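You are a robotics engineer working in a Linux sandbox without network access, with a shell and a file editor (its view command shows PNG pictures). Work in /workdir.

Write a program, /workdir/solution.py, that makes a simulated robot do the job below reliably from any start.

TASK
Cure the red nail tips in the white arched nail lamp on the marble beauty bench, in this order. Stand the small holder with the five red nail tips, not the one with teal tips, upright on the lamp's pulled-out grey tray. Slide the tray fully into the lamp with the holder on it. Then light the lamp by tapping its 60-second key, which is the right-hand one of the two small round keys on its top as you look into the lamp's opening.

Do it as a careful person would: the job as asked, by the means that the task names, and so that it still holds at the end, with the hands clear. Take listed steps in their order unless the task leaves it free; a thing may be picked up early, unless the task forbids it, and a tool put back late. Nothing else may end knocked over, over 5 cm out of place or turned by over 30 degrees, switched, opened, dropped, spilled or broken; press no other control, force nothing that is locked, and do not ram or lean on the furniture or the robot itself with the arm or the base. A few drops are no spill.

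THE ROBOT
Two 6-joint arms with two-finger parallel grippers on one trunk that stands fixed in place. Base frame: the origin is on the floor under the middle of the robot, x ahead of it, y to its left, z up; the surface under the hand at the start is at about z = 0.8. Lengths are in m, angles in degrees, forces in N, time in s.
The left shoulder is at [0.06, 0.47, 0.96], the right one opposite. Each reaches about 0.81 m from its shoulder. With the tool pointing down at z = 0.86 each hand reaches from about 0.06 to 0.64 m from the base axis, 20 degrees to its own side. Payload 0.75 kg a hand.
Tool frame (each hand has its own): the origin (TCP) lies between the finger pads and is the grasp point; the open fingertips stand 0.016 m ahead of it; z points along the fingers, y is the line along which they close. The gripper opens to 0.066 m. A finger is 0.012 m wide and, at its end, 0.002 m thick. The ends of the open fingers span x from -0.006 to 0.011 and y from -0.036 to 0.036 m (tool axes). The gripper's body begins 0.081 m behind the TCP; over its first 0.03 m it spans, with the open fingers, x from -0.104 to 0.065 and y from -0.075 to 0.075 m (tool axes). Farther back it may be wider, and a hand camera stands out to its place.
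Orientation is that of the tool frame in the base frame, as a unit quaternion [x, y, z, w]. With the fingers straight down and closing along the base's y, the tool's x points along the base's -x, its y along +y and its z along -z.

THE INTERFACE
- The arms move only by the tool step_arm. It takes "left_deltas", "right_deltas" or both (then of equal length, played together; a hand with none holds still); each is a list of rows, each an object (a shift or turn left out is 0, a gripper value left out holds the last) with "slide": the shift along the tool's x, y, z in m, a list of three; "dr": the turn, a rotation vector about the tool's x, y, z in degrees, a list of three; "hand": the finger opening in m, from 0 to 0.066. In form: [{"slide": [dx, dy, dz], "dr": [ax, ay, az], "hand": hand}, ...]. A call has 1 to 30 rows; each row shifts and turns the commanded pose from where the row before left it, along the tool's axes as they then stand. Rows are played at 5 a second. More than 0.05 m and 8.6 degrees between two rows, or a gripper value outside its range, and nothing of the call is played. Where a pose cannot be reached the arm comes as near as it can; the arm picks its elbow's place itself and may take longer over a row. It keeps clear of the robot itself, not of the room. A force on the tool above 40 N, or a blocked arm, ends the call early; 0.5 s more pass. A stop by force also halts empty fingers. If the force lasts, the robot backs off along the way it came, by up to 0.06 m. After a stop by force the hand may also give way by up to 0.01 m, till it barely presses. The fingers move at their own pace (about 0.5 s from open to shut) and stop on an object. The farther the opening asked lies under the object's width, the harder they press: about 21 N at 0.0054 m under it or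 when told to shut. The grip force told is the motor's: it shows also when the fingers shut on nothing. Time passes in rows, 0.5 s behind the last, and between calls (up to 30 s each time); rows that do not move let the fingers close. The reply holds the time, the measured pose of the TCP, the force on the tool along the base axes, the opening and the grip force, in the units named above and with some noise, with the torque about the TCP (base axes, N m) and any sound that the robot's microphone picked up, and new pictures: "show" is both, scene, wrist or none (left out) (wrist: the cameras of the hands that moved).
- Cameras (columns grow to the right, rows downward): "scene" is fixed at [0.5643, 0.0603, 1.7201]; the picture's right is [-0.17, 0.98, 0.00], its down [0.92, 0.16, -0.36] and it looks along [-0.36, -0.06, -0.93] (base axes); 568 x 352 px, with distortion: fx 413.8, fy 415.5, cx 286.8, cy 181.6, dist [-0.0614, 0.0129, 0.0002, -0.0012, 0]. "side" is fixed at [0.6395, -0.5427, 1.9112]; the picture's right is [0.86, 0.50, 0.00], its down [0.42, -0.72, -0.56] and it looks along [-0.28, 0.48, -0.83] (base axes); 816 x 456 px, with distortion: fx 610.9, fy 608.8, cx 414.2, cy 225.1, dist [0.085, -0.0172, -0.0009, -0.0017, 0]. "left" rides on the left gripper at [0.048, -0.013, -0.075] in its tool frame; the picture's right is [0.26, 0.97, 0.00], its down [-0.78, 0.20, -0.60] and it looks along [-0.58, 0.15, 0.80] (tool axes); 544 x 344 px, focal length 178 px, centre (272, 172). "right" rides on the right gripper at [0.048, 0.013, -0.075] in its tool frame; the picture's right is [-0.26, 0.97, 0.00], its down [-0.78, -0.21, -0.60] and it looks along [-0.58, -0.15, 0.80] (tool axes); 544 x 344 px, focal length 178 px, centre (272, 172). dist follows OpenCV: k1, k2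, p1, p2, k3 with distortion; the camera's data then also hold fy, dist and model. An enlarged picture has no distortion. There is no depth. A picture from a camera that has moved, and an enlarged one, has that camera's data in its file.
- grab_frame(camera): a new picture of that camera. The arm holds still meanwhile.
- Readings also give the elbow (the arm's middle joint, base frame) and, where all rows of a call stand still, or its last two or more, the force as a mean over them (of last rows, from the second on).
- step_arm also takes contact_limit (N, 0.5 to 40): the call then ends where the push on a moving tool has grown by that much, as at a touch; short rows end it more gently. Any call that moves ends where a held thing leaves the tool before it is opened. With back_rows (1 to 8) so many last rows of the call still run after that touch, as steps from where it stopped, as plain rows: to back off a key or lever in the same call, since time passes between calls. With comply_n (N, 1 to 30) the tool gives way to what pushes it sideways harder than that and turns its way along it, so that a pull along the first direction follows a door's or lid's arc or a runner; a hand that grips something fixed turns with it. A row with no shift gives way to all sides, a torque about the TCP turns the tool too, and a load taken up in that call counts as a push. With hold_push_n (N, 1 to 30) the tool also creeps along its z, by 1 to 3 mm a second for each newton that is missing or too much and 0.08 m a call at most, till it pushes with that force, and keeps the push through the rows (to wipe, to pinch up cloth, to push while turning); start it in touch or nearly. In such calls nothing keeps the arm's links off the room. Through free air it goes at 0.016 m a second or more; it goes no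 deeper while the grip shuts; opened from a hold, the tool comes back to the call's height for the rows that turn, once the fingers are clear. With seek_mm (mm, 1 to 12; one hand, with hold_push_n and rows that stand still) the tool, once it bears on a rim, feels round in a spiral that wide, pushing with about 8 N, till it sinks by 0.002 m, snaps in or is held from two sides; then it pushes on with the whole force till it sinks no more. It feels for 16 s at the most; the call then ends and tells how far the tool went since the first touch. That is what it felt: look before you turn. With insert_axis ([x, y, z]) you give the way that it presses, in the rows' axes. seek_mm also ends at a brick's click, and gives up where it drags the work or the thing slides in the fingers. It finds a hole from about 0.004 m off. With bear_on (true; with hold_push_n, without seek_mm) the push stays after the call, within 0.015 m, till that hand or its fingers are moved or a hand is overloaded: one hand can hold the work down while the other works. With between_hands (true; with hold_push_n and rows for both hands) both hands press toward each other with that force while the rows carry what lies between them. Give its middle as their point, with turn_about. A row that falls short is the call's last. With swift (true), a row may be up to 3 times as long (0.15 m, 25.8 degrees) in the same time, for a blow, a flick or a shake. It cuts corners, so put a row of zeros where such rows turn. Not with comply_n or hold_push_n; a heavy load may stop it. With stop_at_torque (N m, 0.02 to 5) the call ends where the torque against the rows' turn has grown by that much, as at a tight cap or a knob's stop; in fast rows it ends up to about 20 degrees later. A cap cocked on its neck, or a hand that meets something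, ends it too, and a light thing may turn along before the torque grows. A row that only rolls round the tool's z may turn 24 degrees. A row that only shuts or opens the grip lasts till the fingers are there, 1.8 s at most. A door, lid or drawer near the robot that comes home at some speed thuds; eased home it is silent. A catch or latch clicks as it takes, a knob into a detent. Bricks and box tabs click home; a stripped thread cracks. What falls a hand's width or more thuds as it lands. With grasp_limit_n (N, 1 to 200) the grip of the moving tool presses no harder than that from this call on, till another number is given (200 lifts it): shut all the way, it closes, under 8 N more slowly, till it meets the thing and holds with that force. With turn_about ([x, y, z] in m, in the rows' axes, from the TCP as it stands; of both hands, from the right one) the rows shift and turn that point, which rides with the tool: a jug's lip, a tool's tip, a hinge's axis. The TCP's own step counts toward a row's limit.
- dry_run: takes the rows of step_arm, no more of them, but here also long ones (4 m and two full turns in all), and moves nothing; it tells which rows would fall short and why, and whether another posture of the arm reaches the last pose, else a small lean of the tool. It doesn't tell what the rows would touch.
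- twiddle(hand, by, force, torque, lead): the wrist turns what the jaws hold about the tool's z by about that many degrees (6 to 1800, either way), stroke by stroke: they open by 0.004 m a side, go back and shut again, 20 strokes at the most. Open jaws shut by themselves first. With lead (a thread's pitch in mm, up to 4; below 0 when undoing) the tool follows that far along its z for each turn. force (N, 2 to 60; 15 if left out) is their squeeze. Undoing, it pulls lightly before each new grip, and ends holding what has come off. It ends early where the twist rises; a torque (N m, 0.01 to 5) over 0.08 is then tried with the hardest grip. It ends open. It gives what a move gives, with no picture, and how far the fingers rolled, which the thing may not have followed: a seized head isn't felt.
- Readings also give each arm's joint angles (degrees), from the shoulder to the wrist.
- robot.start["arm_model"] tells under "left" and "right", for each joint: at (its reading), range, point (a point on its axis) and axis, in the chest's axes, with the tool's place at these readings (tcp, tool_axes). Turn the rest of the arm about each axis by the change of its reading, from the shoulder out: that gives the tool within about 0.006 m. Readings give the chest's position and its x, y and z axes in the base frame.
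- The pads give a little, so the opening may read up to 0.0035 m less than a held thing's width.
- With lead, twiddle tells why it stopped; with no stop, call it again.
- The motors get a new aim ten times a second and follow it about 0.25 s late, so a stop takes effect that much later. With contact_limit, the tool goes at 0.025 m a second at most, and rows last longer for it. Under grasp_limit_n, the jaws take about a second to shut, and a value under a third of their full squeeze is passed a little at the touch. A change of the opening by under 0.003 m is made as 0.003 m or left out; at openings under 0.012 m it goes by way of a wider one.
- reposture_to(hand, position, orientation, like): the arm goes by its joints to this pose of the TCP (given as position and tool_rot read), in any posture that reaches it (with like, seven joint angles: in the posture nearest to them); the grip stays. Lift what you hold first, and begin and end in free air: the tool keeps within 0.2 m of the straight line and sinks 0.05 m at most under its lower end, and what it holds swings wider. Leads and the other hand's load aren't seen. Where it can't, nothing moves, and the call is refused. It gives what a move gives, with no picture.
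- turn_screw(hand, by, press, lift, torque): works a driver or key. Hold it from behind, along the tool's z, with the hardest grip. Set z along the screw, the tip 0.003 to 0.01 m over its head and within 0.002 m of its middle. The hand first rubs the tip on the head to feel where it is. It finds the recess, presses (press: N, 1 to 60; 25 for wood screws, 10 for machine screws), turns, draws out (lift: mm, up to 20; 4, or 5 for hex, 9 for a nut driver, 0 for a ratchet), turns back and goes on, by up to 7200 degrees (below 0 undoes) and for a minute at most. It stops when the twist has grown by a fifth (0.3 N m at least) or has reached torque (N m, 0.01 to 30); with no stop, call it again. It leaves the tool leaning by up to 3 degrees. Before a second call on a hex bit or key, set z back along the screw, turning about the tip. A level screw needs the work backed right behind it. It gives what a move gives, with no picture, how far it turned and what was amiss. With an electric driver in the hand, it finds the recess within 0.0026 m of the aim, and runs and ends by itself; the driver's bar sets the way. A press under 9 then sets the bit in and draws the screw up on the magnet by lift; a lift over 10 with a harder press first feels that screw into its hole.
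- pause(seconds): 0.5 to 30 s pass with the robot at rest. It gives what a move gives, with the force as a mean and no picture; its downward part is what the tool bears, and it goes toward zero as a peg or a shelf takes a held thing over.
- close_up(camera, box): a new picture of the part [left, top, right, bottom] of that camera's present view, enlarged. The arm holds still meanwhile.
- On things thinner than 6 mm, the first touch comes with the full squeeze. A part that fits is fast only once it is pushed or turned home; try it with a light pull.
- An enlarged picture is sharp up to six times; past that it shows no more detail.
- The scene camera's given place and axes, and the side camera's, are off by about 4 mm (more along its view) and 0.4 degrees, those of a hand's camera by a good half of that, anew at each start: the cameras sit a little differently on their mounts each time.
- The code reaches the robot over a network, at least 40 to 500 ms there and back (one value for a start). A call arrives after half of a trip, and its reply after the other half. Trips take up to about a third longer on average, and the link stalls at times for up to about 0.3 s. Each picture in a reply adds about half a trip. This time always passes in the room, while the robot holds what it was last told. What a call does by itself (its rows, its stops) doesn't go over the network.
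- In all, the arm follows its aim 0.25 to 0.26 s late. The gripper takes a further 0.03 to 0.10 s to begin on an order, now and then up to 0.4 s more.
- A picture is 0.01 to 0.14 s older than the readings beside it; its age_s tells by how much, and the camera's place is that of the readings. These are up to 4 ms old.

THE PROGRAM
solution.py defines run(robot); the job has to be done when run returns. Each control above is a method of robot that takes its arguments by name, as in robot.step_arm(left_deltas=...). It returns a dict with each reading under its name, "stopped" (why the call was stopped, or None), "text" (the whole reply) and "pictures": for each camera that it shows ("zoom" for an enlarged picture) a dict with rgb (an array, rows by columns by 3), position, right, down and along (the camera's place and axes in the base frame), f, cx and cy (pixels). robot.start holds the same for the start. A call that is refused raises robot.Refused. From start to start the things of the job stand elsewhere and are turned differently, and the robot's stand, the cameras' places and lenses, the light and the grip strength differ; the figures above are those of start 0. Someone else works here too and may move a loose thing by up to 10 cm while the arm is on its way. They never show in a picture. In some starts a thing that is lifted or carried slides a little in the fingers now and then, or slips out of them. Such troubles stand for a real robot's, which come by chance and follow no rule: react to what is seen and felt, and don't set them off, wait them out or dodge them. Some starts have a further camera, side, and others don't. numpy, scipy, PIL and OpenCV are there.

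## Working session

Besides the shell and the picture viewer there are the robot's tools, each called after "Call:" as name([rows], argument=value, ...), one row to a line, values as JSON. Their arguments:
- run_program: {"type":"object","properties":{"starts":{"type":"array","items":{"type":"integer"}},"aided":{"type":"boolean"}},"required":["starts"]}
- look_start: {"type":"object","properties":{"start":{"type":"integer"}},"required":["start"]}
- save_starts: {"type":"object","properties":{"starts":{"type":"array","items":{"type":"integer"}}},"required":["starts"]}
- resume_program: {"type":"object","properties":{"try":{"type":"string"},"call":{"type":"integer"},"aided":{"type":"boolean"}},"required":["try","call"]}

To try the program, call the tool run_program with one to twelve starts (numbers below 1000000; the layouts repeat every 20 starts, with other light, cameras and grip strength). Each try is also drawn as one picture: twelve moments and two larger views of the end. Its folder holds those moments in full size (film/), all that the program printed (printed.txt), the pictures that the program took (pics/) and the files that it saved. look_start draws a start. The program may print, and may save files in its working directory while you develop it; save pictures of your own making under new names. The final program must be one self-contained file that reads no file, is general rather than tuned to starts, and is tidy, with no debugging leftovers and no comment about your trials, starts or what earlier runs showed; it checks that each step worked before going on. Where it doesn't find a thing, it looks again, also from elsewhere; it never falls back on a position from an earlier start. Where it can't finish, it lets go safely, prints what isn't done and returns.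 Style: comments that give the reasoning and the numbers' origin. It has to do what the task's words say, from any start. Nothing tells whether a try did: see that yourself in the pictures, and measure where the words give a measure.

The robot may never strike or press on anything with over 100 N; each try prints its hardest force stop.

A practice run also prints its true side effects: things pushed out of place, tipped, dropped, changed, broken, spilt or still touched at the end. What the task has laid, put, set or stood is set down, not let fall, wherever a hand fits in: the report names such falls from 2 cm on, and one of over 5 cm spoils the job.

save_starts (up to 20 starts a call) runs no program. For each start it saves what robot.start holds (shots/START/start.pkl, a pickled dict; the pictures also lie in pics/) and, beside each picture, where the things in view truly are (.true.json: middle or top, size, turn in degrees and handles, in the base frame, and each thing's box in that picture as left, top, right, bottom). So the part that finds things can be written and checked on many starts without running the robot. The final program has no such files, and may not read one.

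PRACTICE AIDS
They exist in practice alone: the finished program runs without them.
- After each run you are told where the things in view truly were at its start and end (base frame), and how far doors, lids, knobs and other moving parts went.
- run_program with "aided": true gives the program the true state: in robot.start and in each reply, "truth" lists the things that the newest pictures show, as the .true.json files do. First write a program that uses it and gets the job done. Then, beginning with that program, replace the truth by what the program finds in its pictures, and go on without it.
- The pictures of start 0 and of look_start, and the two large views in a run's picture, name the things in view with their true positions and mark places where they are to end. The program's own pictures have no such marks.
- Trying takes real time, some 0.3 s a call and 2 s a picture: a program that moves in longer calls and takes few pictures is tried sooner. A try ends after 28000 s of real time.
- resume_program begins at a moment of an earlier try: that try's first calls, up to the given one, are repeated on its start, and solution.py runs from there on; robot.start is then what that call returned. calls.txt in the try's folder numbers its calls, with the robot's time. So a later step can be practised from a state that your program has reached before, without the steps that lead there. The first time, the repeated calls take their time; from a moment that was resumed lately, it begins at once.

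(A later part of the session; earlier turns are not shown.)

View /tmp/m.png

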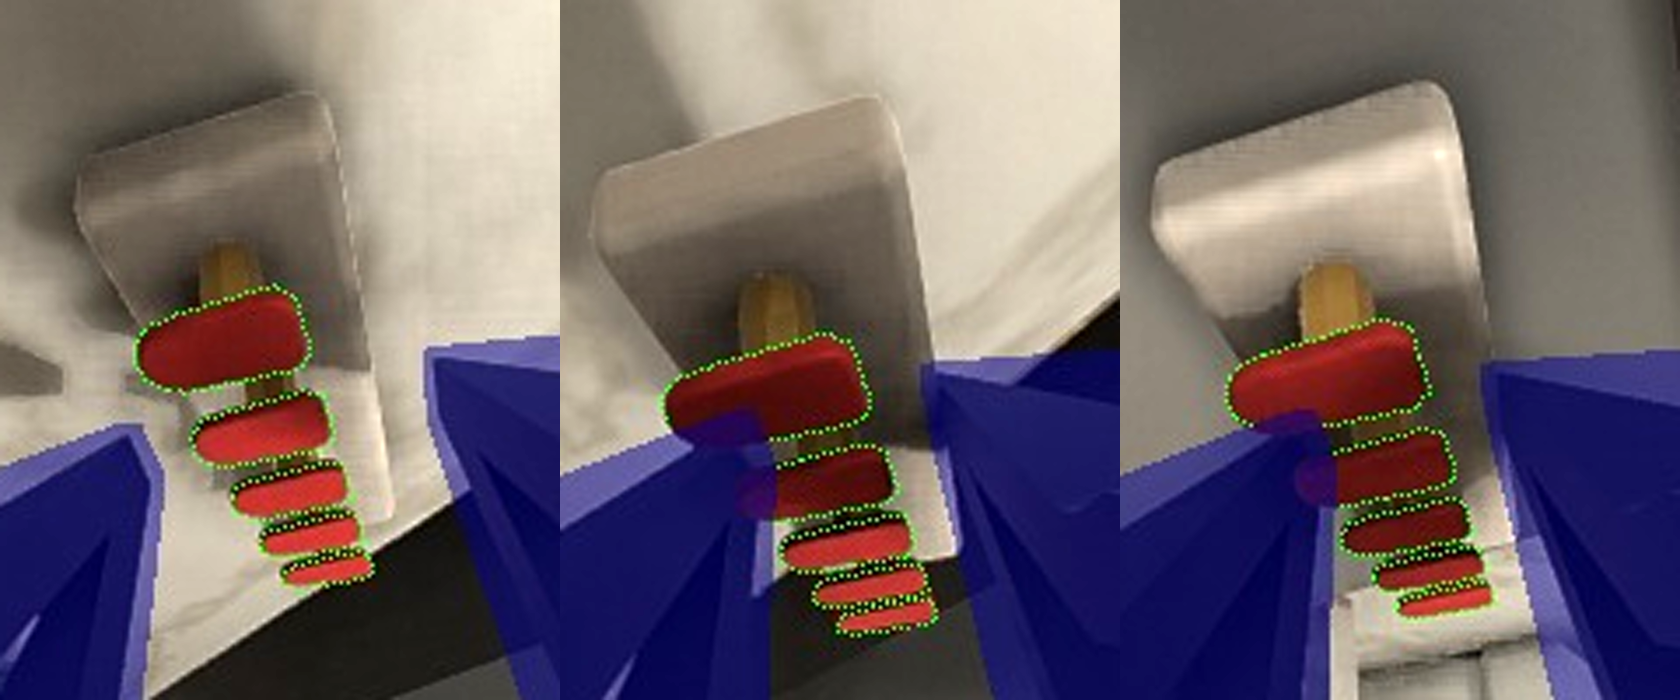

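```bash
cd /workdir && wc -l dev/base.py dev/job.py dev/tail.py && cat dev/base.py
```

```text
  694 dev/base.py
  417 dev/job.py
   57 dev/tail.py
 1168 total
"""Stand the red nail tips on the lamp's tray, slide the tray in, tap the 60 s key.

The fixed cameras tell roughly where things are.  The arms' own readings are some
millimetres and degrees off, so each arm first calibrates itself by looking at the lamp,
and every step is aimed and then checked with the hand's camera.  All looking is done by
fitting the outlines of the coloured parts to the picture.

Lengths are in m.  Poses are 4 x 4 matrices in the base frame unless said otherwise.
"""
from collections import namedtuple
from itertools import product

import cv2
import numpy as np
from numpy.linalg import inv, norm
from scipy.ndimage import map_coordinates
from scipy.optimize import least_squares, minimize
from scipy.spatial.transform import Rotation

DEG = np.pi / 180
BENCH = 0.8  # height of the work top, as given; the calibration takes up what it is off


class Trouble(Exception):
    """A step did not work.  The job backs off, looks again and tries anew."""


# --------------------------------------------------------------------------- poses

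def pose(shift=(0, 0, 0), turn=(0, 0, 0)):
    """The pose with this origin and this rotation vector (rad)."""
    matrix = np.eye(4)
    matrix[:3, :3] = cv2.Rodrigues(np.array(turn, float))[0]
    matrix[:3, 3] = shift
    return matrix


def nudge(six):
    return pose(six[:3], six[3:6])


def apply(matrix, points):
    return np.asarray(points) @ matrix[:3, :3].T + matrix[:3, 3]


def raised(matrix, height):
    return pose((0, 0, height)) @ matrix


def difference(start, end):
    """Shift and rotation vector that lead from one pose to another, in the outer axes."""
    turn = Rotation.from_matrix(end[:3, :3] @ start[:3, :3].T).as_rotvec()
    return np.r_[end[:3, 3] - start[:3, 3], turn]


def line(start, end, step=0.02, turn=5 * DEG):
    """Evenly spaced poses on the straight way from start (left out) to end."""
    way = difference(start, end)
    count = int(max(norm(way[:3]) / step, norm(way[3:]) / turn)) + 1
    poses = []
    for part in np.arange(1, count + 1) / count:
        poses.append(pose(turn=part * way[3:]) @ start)
        poses[-1][:3, 3] = start[:3, 3] + part * way[:3]
    return poses


def heading_of(matrix):
    return np.arctan2(matrix[1, 0], matrix[0, 0])


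def lean_of(matrix):
    return np.arccos(np.clip(matrix[2, 2], -1, 1))


# --------------------------------------------------------------------------- shapes
# The sizes were measured on enlarged pictures.  A part is a colour and the corners of a
# convex body; a block is two opposite corners.

def ring(radius):
    angles = np.linspace(0, 2 * np.pi, 16, endpoint=False)
    return radius * np.c_[np.cos(angles), np.sin(angles)]


def prism(outline, bottom, top):
    return np.vstack([np.c_[outline, np.full(len(outline), z)] for z in (bottom, top)])


def corners(block):
    return np.array(list(product(*zip(*block))))


def lattice(block, step):
    """Points all through a block, at most a step apart."""
    return np.array(list(product(*(np.linspace(low, high, int((high - low) / step) + 2)
                                   for low, high in zip(*block)))))


# A holder: the origin is the middle of its underside, x runs along the row of tips.
HOLDER_WIDTH = 0.032
HOLDER_BLOCK = ((-0.048, -0.016, 0.0), (0.048, 0.016, 0.0265))
NAIL = np.vstack([ring(0.0054)[:9] + (0, 0.0063),
                  [(-0.006, -0.0058), (-0.004, -0.0078), (0.004, -0.0078), (0.006, -0.0058)]])

# The lamp: the origin is on the bench under the point between the keys, x leads into the
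# opening and y to the left of one who looks into it, so the 60 s key is the one at -y.
LAMP_BLOCK = ((-0.040, -0.104, 0.0), (0.114, 0.104, 0.103))
KEY_60 = np.array([0.0, -0.018, 0.103])
DISPLAY_BLOCK = ((0.0403, -0.0218, 0.1002), (0.0599, 0.0218, 0.1015))

# What each thing is known by: five tips, or two keys and a display.
PARTS = {colour: [(colour, prism(NAIL + (0.0179 * k, 0), 0.0252, 0.0265)) for k in range(-2, 3)]
         for colour in ("red", "teal")}
PARTS["lamp"] = [("pink", prism(ring(0.0098) + (0, y), 0.0986, 0.1028)) for y in (-0.018, 0.018)]
PARTS["lamp"].append(("black", corners(DISPLAY_BLOCK)))

# The tray, in the lamp's axes when it is pulled out; it slides in along x.
TRAVEL = 0.115
FLOOR = 0.009
PLATE_BLOCK = ((-0.165, -0.074, 0.0), (-0.045, 0.074, FLOOR))
LIP_BLOCK = ((-0.1707, -0.074, 0.0061), (-0.1655, 0.074, 0.0173))
KNOB_BLOCK = ((-0.1915, -0.008, 0.0), (-0.1707, 0.008, 0.022))
KNOB_HEAD = np.vstack([prism(ring(0.008), -0.188, -0.183), prism(ring(0.0044), -0.1912, -0.1803)])
KNOB_STEM = prism(ring(0.0035), -0.1803, -0.1707)
TRAY_FRONT = [("pink", corners(LIP_BLOCK))] + [("pink", piece[:, [2, 0, 1]] + (0, 0, 0.014))
                                               for piece in (KNOB_HEAD, KNOB_STEM)]

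# The gripper, in the tool's axes.  A finger is given by sections: z, x from, x to, thickness.
FINGER = np.array([(0.016, -0.0013, 0.0087, 0.0015), (-0.004, -0.0046, 0.015, 0.004),
                   (-0.030, -0.012, 0.024, 0.022), (-0.060, -0.020, 0.034, 0.040)])
FINGERTIP = np.array([0.0037, 0.0, 0.016])  # the middle of the shut fingers' end
HALF_TIP = 0.005
GRIPPER_BODY = lattice(((-0.104, -0.075, -0.111), (0.065, 0.075, -0.078)), 0.017)
WIDE = 0.066


def hand_pose(fingertip, heading, tilt):
    """The tool with its fingertips at a point, tilted from straight down toward a heading."""
    turned = pose(fingertip, (0, 0, heading * DEG)) @ pose(turn=(0, np.pi - tilt * DEG, 0))
    return turned @ pose(-FINGERTIP)


def finger(side, opening, sections=FINGER):
    return np.array([(x, side * (opening / 2 + y), z) for z, left, right, thick in sections
                     for x in (left, (left + right) / 2, right) for y in (0, thick)])


def hand_points(opening):
    """Points all over the gripper, for judging how near it comes to things."""
    depths = np.linspace(FINGER[-1, 0], FINGER[0, 0], 20)
    sections = np.transpose([np.interp(depths, FINGER[::-1, 0], row) for row in FINGER[::-1].T])
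    return np.vstack([GRIPPER_BODY] + [finger(side, opening, sections) for side in (-1, 1)])


def clearance(points, obstacles):
    """The least distance of the points from any (pose, block); below 0 if one is inside."""
    least = np.inf
    for place, (low, high) in obstacles:
        local = apply(inv(place), points)
        beyond = np.maximum(low - local, local - high)
        distance = norm(np.maximum(beyond, 0), axis=1) + np.minimum(beyond.max(axis=1), 0)
        least = min(least, distance.min())
    return least


# --------------------------------------------------------------------------- seeing

# values and covariance: what was fitted; seen: the share of the outline that is in view;
# matched: the share of that which lies on an edge of the right colour.
Fit = namedtuple("Fit", "values covariance seen matched")
Outline = namedtuple("Outline", "points normals owners colours seen")


def trusted(fit):
    return fit.seen > 0.4 and fit.matched > 0.72


def spread(*deviations):
    return np.diag(np.hstack(deviations) ** 2)


class View:
    """One picture, split into the colours that matter."""

    def __init__(self, picture):
        self.picture = picture
        self.pose = pose(picture["position"])
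        axes = np.transpose([picture[name] for name in ("right", "down", "along")])
        self.pose[:3, :3] = Rotation.from_matrix(axes).as_matrix()
        self.rgb = rgb = cv2.GaussianBlur(picture["rgb"].astype(np.float32), (0, 0), 0.8)
        self.size = np.array(rgb.shape[1::-1])
        light = rgb.max(axis=2)
        self.light = light = light / max(np.percentile(light, 80), 1)
        # This mix of logarithms is blind to shade and to the marble's brown veins, and its
        # median over the bright parts is the camera's colour cast.  It is about 0.15 on the
        # lamp's pink parts, over 1 on red tips and near -1 on teal ones.
        mix, bright = np.float32([1, -1.7, 0.7]), light >= min(0.75, light.max())
        tint = np.log(rgb + 10) @ mix
        self.tint = tint = tint - np.median(tint[bright])
        red = (tint > 0.6) & (light > 0.2) & (rgb[..., 0] > 1.5 * rgb[..., 2])
        near_red = cv2.dilate(red.astype(np.uint8), np.ones((7, 7))) > 0
        teal = (tint < -0.4) & (light > 0.2) & (rgb[..., 2] > 1.3 * rgb[..., 0])
        self.masks = {"red": red, "teal": teal, "pink": (tint > 0.075) & (light > 0.2) & ~near_red,
                      "black": (light < 0.35) | (tint > 0.3),
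                      "lamp": (tint > 0.06) & (light > 0.2)}  # its keys and its lettering
        # A mask swells into shade and shrinks from glare.  The same mix without the logarithm
        # does not: it falls fastest at the true edge.
        white = np.median(rgb[bright], axis=0) + 1
        chroma = rgb / white @ mix
        self.amounts = {"red": chroma, "teal": -chroma, "pink": chroma, "black": -light}
        self.hidden = np.zeros(light.shape, bool)

    def project(self, points):
        """Pixel indices (column, row) of points that are given in the camera's axes."""
        lens = self.picture
        depth = np.maximum(points[..., 2], 0.005)
        x, y = points[..., 0] / depth, points[..., 1] / depth
        if "dist" in lens:
            k1, k2, p1, p2, k3 = lens["dist"]
            r2 = np.minimum(x * x + y * y, 2.0)
            grow = 1 + r2 * (k1 + r2 * (k2 + r2 * k3))
            x, y = (x * grow + 2 * p1 * x * y + p2 * (r2 + 2 * x * x),
                    y * grow + 2 * p2 * x * y + p1 * (r2 + 2 * y * y))
        return np.stack([lens["cx"] + lens["f"] * x,
                         lens["cy"] + lens.get("fy", lens["f"]) * y], axis=-1) - 0.5

    def paint(self, bodies):
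        """The mask that convex bodies (camera's axes) cover."""
        mask = np.zeros(self.hidden.shape, np.uint8)
        for body in bodies:
            eighths = np.round(8 * np.clip(self.project(body), -4000, 4000)).astype(np.int32)
            cv2.fillConvexPoly(mask, cv2.convexHull(eighths), 1, shift=3)
        return mask

    def hide(self, bodies):
        self.hidden |= cv2.dilate(self.paint(bodies), np.ones((7, 7))) > 0

    def sample(self, image, points):
        """The image's values at a grid of points (camera's axes)."""
        at = self.project(points).astype(np.float32)
        return cv2.remap(image.astype(np.float32), at[..., 0], at[..., 1], cv2.INTER_LINEAR)

    def search(self, camera, thing):
        """The likeliest places for a thing that stands on the bench, the best first.

        Its mask is seen from straight above, in the plane of its parts' tops, and compared
        with their plan at every heading."""
        parts, cell, half = PARTS[thing], 0.002, 36
        height = BENCH + max(body[:, 2].max() for _, body in parts)
        x, y = np.meshgrid(np.arange(0.05, 0.85, cell), np.arange(-0.6, 0.6, cell))
        above = self.sample(self.masks[thing] & ~self.hidden,
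                            apply(inv(camera), np.dstack([x, y, np.full_like(x, height)])))
        best, best_heading = np.zeros(x.shape), np.zeros(x.shape)
        for heading in np.arange(0, 360, 6) * DEG:
            plan = np.zeros((2 * half + 1,) * 2, np.uint8)
            for _, body in parts:
                cells = apply(pose(turn=(0, 0, heading)), body)[:, :2] / cell + half
                cv2.fillConvexPoly(plan, cv2.convexHull(np.int32(8 * cells)), 1, shift=3)
            around = cv2.dilate(plan, np.ones((11, 11))) - plan
            kernel = plan / plan.sum() - around / around.sum()
            score = cv2.filter2D(above, -1, kernel, borderType=cv2.BORDER_CONSTANT)
            best_heading[score > best] = heading
            best = np.maximum(best, score)
        places = []
        while len(places) < 4 and best.max() > 0.2:
            at = np.unravel_index(best.argmax(), best.shape)
            places.append(pose((x[at], y[at], BENCH), (0, 0, best_heading[at])))
            best[np.hypot(x - x[at], y - y[at]) < 0.04] = 0
        return places

    def in_view(self, at):
        inside = (at > 2).all(axis=1) & (at < self.size - 3).all(axis=1)
        inside[inside] = ~self.hidden[tuple(at[inside].round().astype(int).T[::-1])]
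        return inside

    def outline(self, groups, places):
        """Points on the parts' visible outlines, two pixels apart."""
        hulls = []
        for group, (parts, place) in enumerate(zip(groups, places)):
            for colour, body in parts:
                pixels = self.project(apply(place, body)).astype(np.float32)
                order = cv2.convexHull(pixels, returnPoints=False).ravel()
                hulls.append((group, colour, body[order], pixels[order]))
        points, normals, owners, colours, shares = [], [], [], [], []
        for group, colour, rim, pixels in hulls:
            sides = np.roll(pixels, -1, axis=0) - pixels
            run = np.r_[0, np.cumsum(norm(sides, axis=1))]
            steps = np.linspace(0, run[-1], int(np.clip(run[-1] / 2, 8, 100)), endpoint=False)
            spots = np.transpose([np.interp(steps, run, np.r_[row, row[0]]) for row in rim.T])
            along = sides[np.searchsorted(run[1:-1], steps, side="right")]
            outward = along[:, ::-1] * (1, -1) / (norm(along, axis=1, keepdims=True) + 1e-9)
            seen = apply(places[group], spots)
            at = self.project(seen)
            keep = self.in_view(at) & (seen[:, 2] > 0.01)
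            shares.append(keep.mean())
            for *_, other in hulls:
                if other is not pixels:
                    keep &= [cv2.pointPolygonTest(other, tuple(spot), True) < -1 for spot in at]
            points.append(spots[keep])
            normals.append(outward[keep])
            owners += [group] * keep.sum()
            colours += [colour] * keep.sum()
        return Outline(np.vstack(points), np.vstack(normals), np.array(owners, int),
                       np.array(colours, str), np.mean(shares))

    def edges(self, outline, at):
        """How many pixels along each normal the colour ends (the nearest such place), or NaN."""
        steps = np.arange(-16.0, 16.1, 0.5)
        probes = at[:, None] + steps[:, None] * outline.normals[:, None]
        inside, amount = np.zeros((2, *probes.shape[:2]))
        for colour in set(outline.colours):
            mine = outline.colours == colour
            for profile, image in ((inside, self.masks[colour]), (amount, self.amounts[colour])):
                profile[mine] = map_coordinates(image, probes[mine].T[::-1], float, order=1,
                                                mode="nearest").T
        between = steps[:-1] + 0.25
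        ends = (inside[:, :-1] > 0.5) & (inside[:, 1:] <= 0.5)
        offsets = between[np.where(ends, abs(between), np.inf).argmin(axis=1)]
        fall = np.maximum(-np.diff(amount), 0) ** 2 + 1e-12
        for _ in range(2):
            weights = fall * np.exp(-0.5 * ((between - offsets[:, None]) / 2) ** 2)
< truncated lines 326-393 >
...es)]

        fit = self.fit([PARTS[thing]], place, np.zeros(6), spread(doubt), roam)
        return guess @ nudge(fit.values), fit


# --------------------------------------------------------------------------- moving

JOINTS = [0, 1, 3, 4, 5, 6]  # of the seven that are read, the third does not move
SHOULDER, ELBOW, FOREARM, WRIST = 1, 2, 3, 4

# By how much a joint's order must lead it while it turns forward (first row) or backward:
# friction and sag, measured in free moves.  The shoulder's is for a reach of 0.4 m.
LEADS = DEG * np.array([[0.1, -0.3, -0.1, 0.15, 0.25, 0.15],
                        [-0.2, -2.1, -0.9, -0.15, -0.15, -0.25]])

# What an arm's calibration holds, with the deviations to be expected: the joints' offsets,
# the arm's stand against the fixed camera, and a small rest that holds only near one look.
OFFSETS, STAND, REST, LASTING = slice(0, 6), slice(6, 12), slice(12, 18), slice(0, 12)
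CALIBRATION_DOUBT = spread(np.array([0.7, 0.7, 0.7, 2.5, 2.5, 2.5]) * DEG,
                           [0.012, 0.012, 0.008], np.array([0.2, 0.2, 1.0]) * DEG,
                           [0.0006] * 3, [0.15 * DEG] * 3)


class Arm:
    """One arm, moved in true poses: calibration and friction are allowed for in here."""

    def __init__(self, robot, name):
        self.robot, self.name = robot, name
        self.side = 1 if name == "left" else -1
        start, model = robot.start, robot.start["arm_model"][name]
        chest = pose(start["chest position"])
        self.zero = np.array(model["at"])[JOINTS] * DEG
        self.limits = np.array(model["range"])[JOINTS].T * DEG
        self.pivots = apply(chest, model["point"])[JOINTS]
        axes = np.array(model["axis"])[JOINTS]
        self.axes = axes / norm(axes, axis=1, keepdims=True)
        self.twists = np.zeros((6, 4, 4))
        self.twists[:, :3, :3] = [np.cross(np.eye(3), axis) for axis in self.axes]
        self.twists[:, :3, 3] = np.cross(self.pivots, self.axes)
        self.tool_at_zero = chest @ pose(model["tcp"])
        self.tool_at_zero[:3, :3] = Rotation.from_matrix(
            np.transpose(model["tool_axes"])).as_matrix()

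        self.calibration, self.doubt = np.zeros(18), CALIBRATION_DOUBT.copy()
        self.calibrated = self.parked = False
        self.leads, self.backward = LEADS.copy(), np.zeros(6, int)
        self.note(start)
        self.order = None  # the commanded joint angles; None while they are not known
        self.told_mount = inv(self.forward(self.joints)[0]) @ View(start["pictures"][name]).pose
        self.mount = self.told_mount

    # ---- kinematics

    def forward(self, joints):
        """The tool's pose at these joint angles, and its Jacobian."""
        chain, pivots, axes = np.eye(4), [], []
        for twist, pivot, axis, angle in zip(self.twists, self.pivots, self.axes,
                                             joints - self.zero):
            pivots.append(apply(chain, pivot))
            axes.append(chain[:3, :3] @ axis)
            chain = chain @ (np.eye(4) + np.sin(angle) * twist
                             + (1 - np.cos(angle)) * twist @ twist)
        tool = chain @ self.tool_at_zero
        return tool, np.hstack([np.cross(axes, tool[:3, 3] - np.array(pivots)), axes]).T

    def inverse(self, tool, joints):
        """The joint angles near the given ones that reach a pose, or None."""
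        for _ in range(25):
            now, jacobian = self.forward(joints)
            miss = difference(now, tool)
            if np.abs(miss).max() < 1e-5:
                return joints
            step = np.linalg.solve(jacobian.T @ jacobian + 1e-5 * np.eye(6), jacobian.T @ miss)
            joints = joints + step * min(1, 0.4 / np.abs(step).max())
        return None

    def true_pose(self, joints, calibration):
        tool = self.forward(joints + calibration[OFFSETS])[0]
        return nudge(calibration[STAND]) @ tool @ nudge(calibration[REST])

    @property
    def tool(self):
        return self.true_pose(self.joints, self.calibration)

    def joints_for(self, tool, near=None):
        """The readings at which the tool truly has this pose, or None."""
        offsets = self.calibration[OFFSETS]
        bare = inv(nudge(self.calibration[STAND])) @ tool
        if near is None:
            # Elbow up and the tool down, swung to the pose's bearing and rolled to its heading.
            near = np.array([0, 30, 70, 0, 70, 0]) * DEG
            to_pose, to_zero = (p[:3, 3] - self.pivots[0] for p in (tool, self.tool_at_zero))
            swing = np.arctan2(to_pose[1], to_pose[0]) - np.arctan2(to_zero[1], to_zero[0])
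            near[0] = self.zero[0] + swing * self.axes[0, 2]
            now, jacobian = self.forward(near)
            near[5] = difference(now, tool)[3:] @ jacobian[3:, 5]
        joints = self.inverse(bare, near + offsets)
        return None if joints is None else joints - offsets

    def strain(self, tool):
        """0 for an easy pose, growing toward the arm's limits, infinite beyond them.

        The arm is straight at an elbow reading of 11 degrees and gets hard to steer well
        before that; near a wrist reading of 0 the forearm would have to spin."""
        joints = self.joints_for(tool)
        if joints is None:
            return np.inf
        room = np.minimum(joints - self.limits[0], self.limits[1] - joints).min()
        margins = np.array([joints[ELBOW] - 38 * DEG, joints[WRIST] - 14 * DEG, room - 8 * DEG])
        if margins.min() < 0:
            return np.inf
        return np.sum(np.maximum(0, 1 - margins / (25 * DEG)) ** 2)

    def within_reach(self, tool):
        """A pose to look from, drawn toward the shoulder as far as ease demands."""
        inward = (self.pivots[0] - tool[:3, 3]) * (1, 1, 0)
        options = [pose(k * 0.01 * inward / norm(inward)) @ tool for k in range(20)]
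        return next((option for option in options if self.strain(option) < 0.5), tool)

    # ---- motion

    def note(self, reply):
        """Take in a reply.  Its pose is told more finely than its joint angles."""
        self.reply = reply
        read = pose(reply[self.name + "_position"],
                    Rotation.from_quat(reply[self.name + "_tool_rot"]).as_rotvec())
        rough = np.array(reply[self.name + "_joint angles"])[JOINTS] * DEG
        fine = self.inverse(read, rough)
        self.joints = rough if fine is None else fine
        self.opening = reply[self.name + "_finger_gap"]

    def lead(self, joints, backward):
        return self.leads[backward, range(6)] * self.lead_scale(joints)

    def lead_scale(self, joints):
        """The shoulder's friction grows with the lever of the hand's weight."""
        hand = apply(self.forward(joints)[0], (0, 0, -0.15))
        scale = np.ones(6)
        scale[SHOULDER] = max(norm((hand - self.pivots[0])[:2]), 0.15) / 0.4
        return scale

    def jump(self, order):
        """Go by the joints.  This is the one way to make the commanded pose known."""
        tool = self.forward(order)[0]
        before = self.joints
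        self.note(self.robot.reposture_to(
            hand=self.name, position=tool[:3, 3].tolist(),
            orientation=Rotation.from_matrix(tool[:3, :3]).as_quat().tolist(),
            like=np.insert(order / DEG, 2, 0).tolist()))
        moved = np.abs(self.joints - before) > 0.15 * DEG
        self.backward = np.where(moved, self.joints < before, self.backward)
        self.order = None if self.reply["stopped"] else order

    def play(self, rows, **options):
        """Play rows; False if the call ended early, which leaves the order unknown."""
        self.parked = False
        for first in range(0, len(rows), 30):
            self.note(self.robot.step_arm(**{self.name + "_deltas": rows[first:first + 30]},
                                          **options))
            if self.reply["stopped"] or "out of reach" in self.reply["text"]:
                self.order = None
                return False
        return True

    def rows(self, poses):
        """The rows that lead through commanded poses, the first of which is the present one."""
        rows, last = [], poses[0]
        for goal in poses[1:]:
            for point in line(last, goal, 0.045, 8 * DEG):  # inside a row's limits
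                step = difference(np.eye(4), inv(last) @ point)
                rows.append({"slide": step[:3].tolist(), "dr": (step[3:] / DEG).tolist()})
                last = point
        return rows

    def move(self, *goals, step=0.02, pushing=False, **options):
        """Go straight through true poses, each joint's order leading it against its friction.

        What the lead is off by just now is carried into the move, so that short moves correct
        it.  It fades as a joint turns, unless the tool is pushing and needs it for the load."""
        known, start = self.order is not None, self.joints
        backward = self.backward.copy()
        order = self.order if known else start
        extra = (order - start - self.lead(start, backward)) * known
        joints, turning_point, last = start, start, self.tool
        poses = [self.forward(order)[0]]
        for goal in goals:
            for point in line(last, goal, step):
                before, joints = joints, self.joints_for(point, joints)
                if joints is None or np.abs(joints - before).max() > 30 * DEG:
                    raise Trouble(f"the {self.name} arm cannot reach")
                # A joint counts as reversed once it is 0.12 degrees back from its farthest.
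                gained = (joints - turning_point) * (1 - 2 * backward)
                reverses = gained < -0.12 * DEG
                turning_point = np.where((gained > 0) | reverses, joints, turning_point)
                backward = np.where(reverses, 1 - backward, backward)
                if not pushing:
                    extra = extra * ~reverses * np.exp(-np.abs(joints - before) / (8 * DEG))
                order = joints + self.lead(joints, backward) + extra
                poses.append(self.forward(order)[0])
            last = goal
        self.backward = backward
        if not self.play(self.rows(poses), **options):
            return False
        if not known:
            self.jump(order)
        elif not pushing:
            turned = (self.joints - start) * (1 - 2 * backward) > 1 * DEG
            error = (order - self.joints - self.lead(joints, backward)) / self.lead_scale(joints)
            self.leads[backward, range(6)] += 0.25 * turned * error
        self.order = order
        return True

    def go(self, *goals, **options):
        if not self.move(*goals, **options):
            raise Trouble(f"the {self.name} arm was stopped ({self.reply['stopped']})")

    def miss(self, goal):
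        """From where the fingertips are to where they should be."""
        return apply(goal, FINGERTIP) - apply(self.tool, FINGERTIP)

    def settle(self, goal, across, upward=0.003, **options):
        """Go to a pose and correct till the fingertips are near enough, four times at most.

        Friction leaves up to 5 mm.  A hand that is held up by more has met something, and
        correcting would only press on it."""
        for _ in range(4):
            self.go(goal, **options)
            miss = self.miss(goal)
            if miss[2] < -0.007:
                raise Trouble(f"something is under the {self.name} hand")
            if norm(miss[:2]) < across and abs(miss[2]) < upward:
                break

    def grip(self, opening):
        self.play([{"hand": opening}, {}, {}])

    def park(self):
        """Draw the hand in, high beside its own shoulder, out of the fixed cameras' way."""
        if self.parked:
            return
        if self.tool[2, 3] < BENCH + 0.16:
            self.go(self.within_reach(raised(self.tool, BENCH + 0.19 - self.tool[2, 3])))
        self.jump(self.joints_for(hand_pose((0.2, 0.35 * self.side, BENCH + 0.27), 0, 0)))
        self.parked = True

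    # ---- the hand's camera

    @property
    def camera(self):
        return self.tool @ self.mount

    def look(self):
        view = View(self.robot.grab_frame(camera=self.name)["pictures"][self.name])
        # The camera's place is told by the newest readings; the arm may have crept since a move.
        joints = self.inverse(view.pose @ inv(self.told_mount), self.joints)
        self.joints = self.joints if joints is None else joints
        return self.without_fingers(view)

    def without_fingers(self, view):
        view.hide(apply(inv(self.mount), finger(side, self.opening)) for side in (-1, 1))
        return view

    def find_mount(self, views):
        """Shift the camera on the hand till the open fingers' edges are where it sees them."""
        (tip, left, right, thick), (back, far_left, far_right, far_thick) = FINGER[:2]
        to_camera, points, normals = inv(self.mount), [], []
        for side in (-1, 1):
            ends = np.array([(far_right, far_thick, back), (right, thick, tip), (right, 0, tip),
                             (left, 0, tip), (far_left, 0, back)])
            ends = apply(to_camera, (ends + (0, self.opening / 2, 0)) * (1, side, 1))
            for first, second in (ends[0:2], ends[2:4], ends[3:5]):
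                along = views[0].project(second) - views[0].project(first)
                points += list(np.linspace(first, second, 12)[1:-1])
                normals += [side * np.array([-along[1], along[0]]) / norm(along)] * 10
        slopes = [np.gradient(view.light)[::-1] for view in views]

        def sharpness(shift_mm):
            at = views[0].project(points - 0.001 * shift_mm[..., None, :])
            total = 0
            for slope in slopes:
                rise = sum(map_coordinates(part, [at[..., 1], at[..., 0]], order=1) * normal
                           for part, normal in zip(slope, np.transpose(normals)))
                total = total + np.sqrt(np.maximum(rise, 0) + 0.001).mean(axis=-1)
            return total

        grid = np.array(list(product(np.arange(-9.0, 10), repeat=3)))
        rough = grid[sharpness(grid).argmax()]
        fine = minimize(lambda shift: -sharpness(shift), rough, method="Nelder-Mead", options={
            "initial_simplex": rough + 0.5 * np.eye(4, 3), "xatol": 0.03}).x
        self.mount = self.mount @ pose(0.001 * fine)

    def learn(self, view, joints, lamp, tray, roam):
        """Improve the calibration by a view of the lamp and its tray; False if it won't fit."""
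        values, doubt = self.calibration.copy(), CALIBRATION_DOUBT.copy()
        values[REST], doubt[LASTING, LASTING] = 0, self.doubt[LASTING, LASTING]

        def place(values):
            to_camera = inv(self.true_pose(joints, values) @ self.mount)
            return to_camera @ lamp, to_camera @ tray

        fit = view.fit([PARTS["lamp"], TRAY_FRONT], place, values, doubt, roam)
        if trusted(fit):
            self.calibration[LASTING], self.doubt = fit.values[LASTING], fit.covariance
        return trusted(fit)
```

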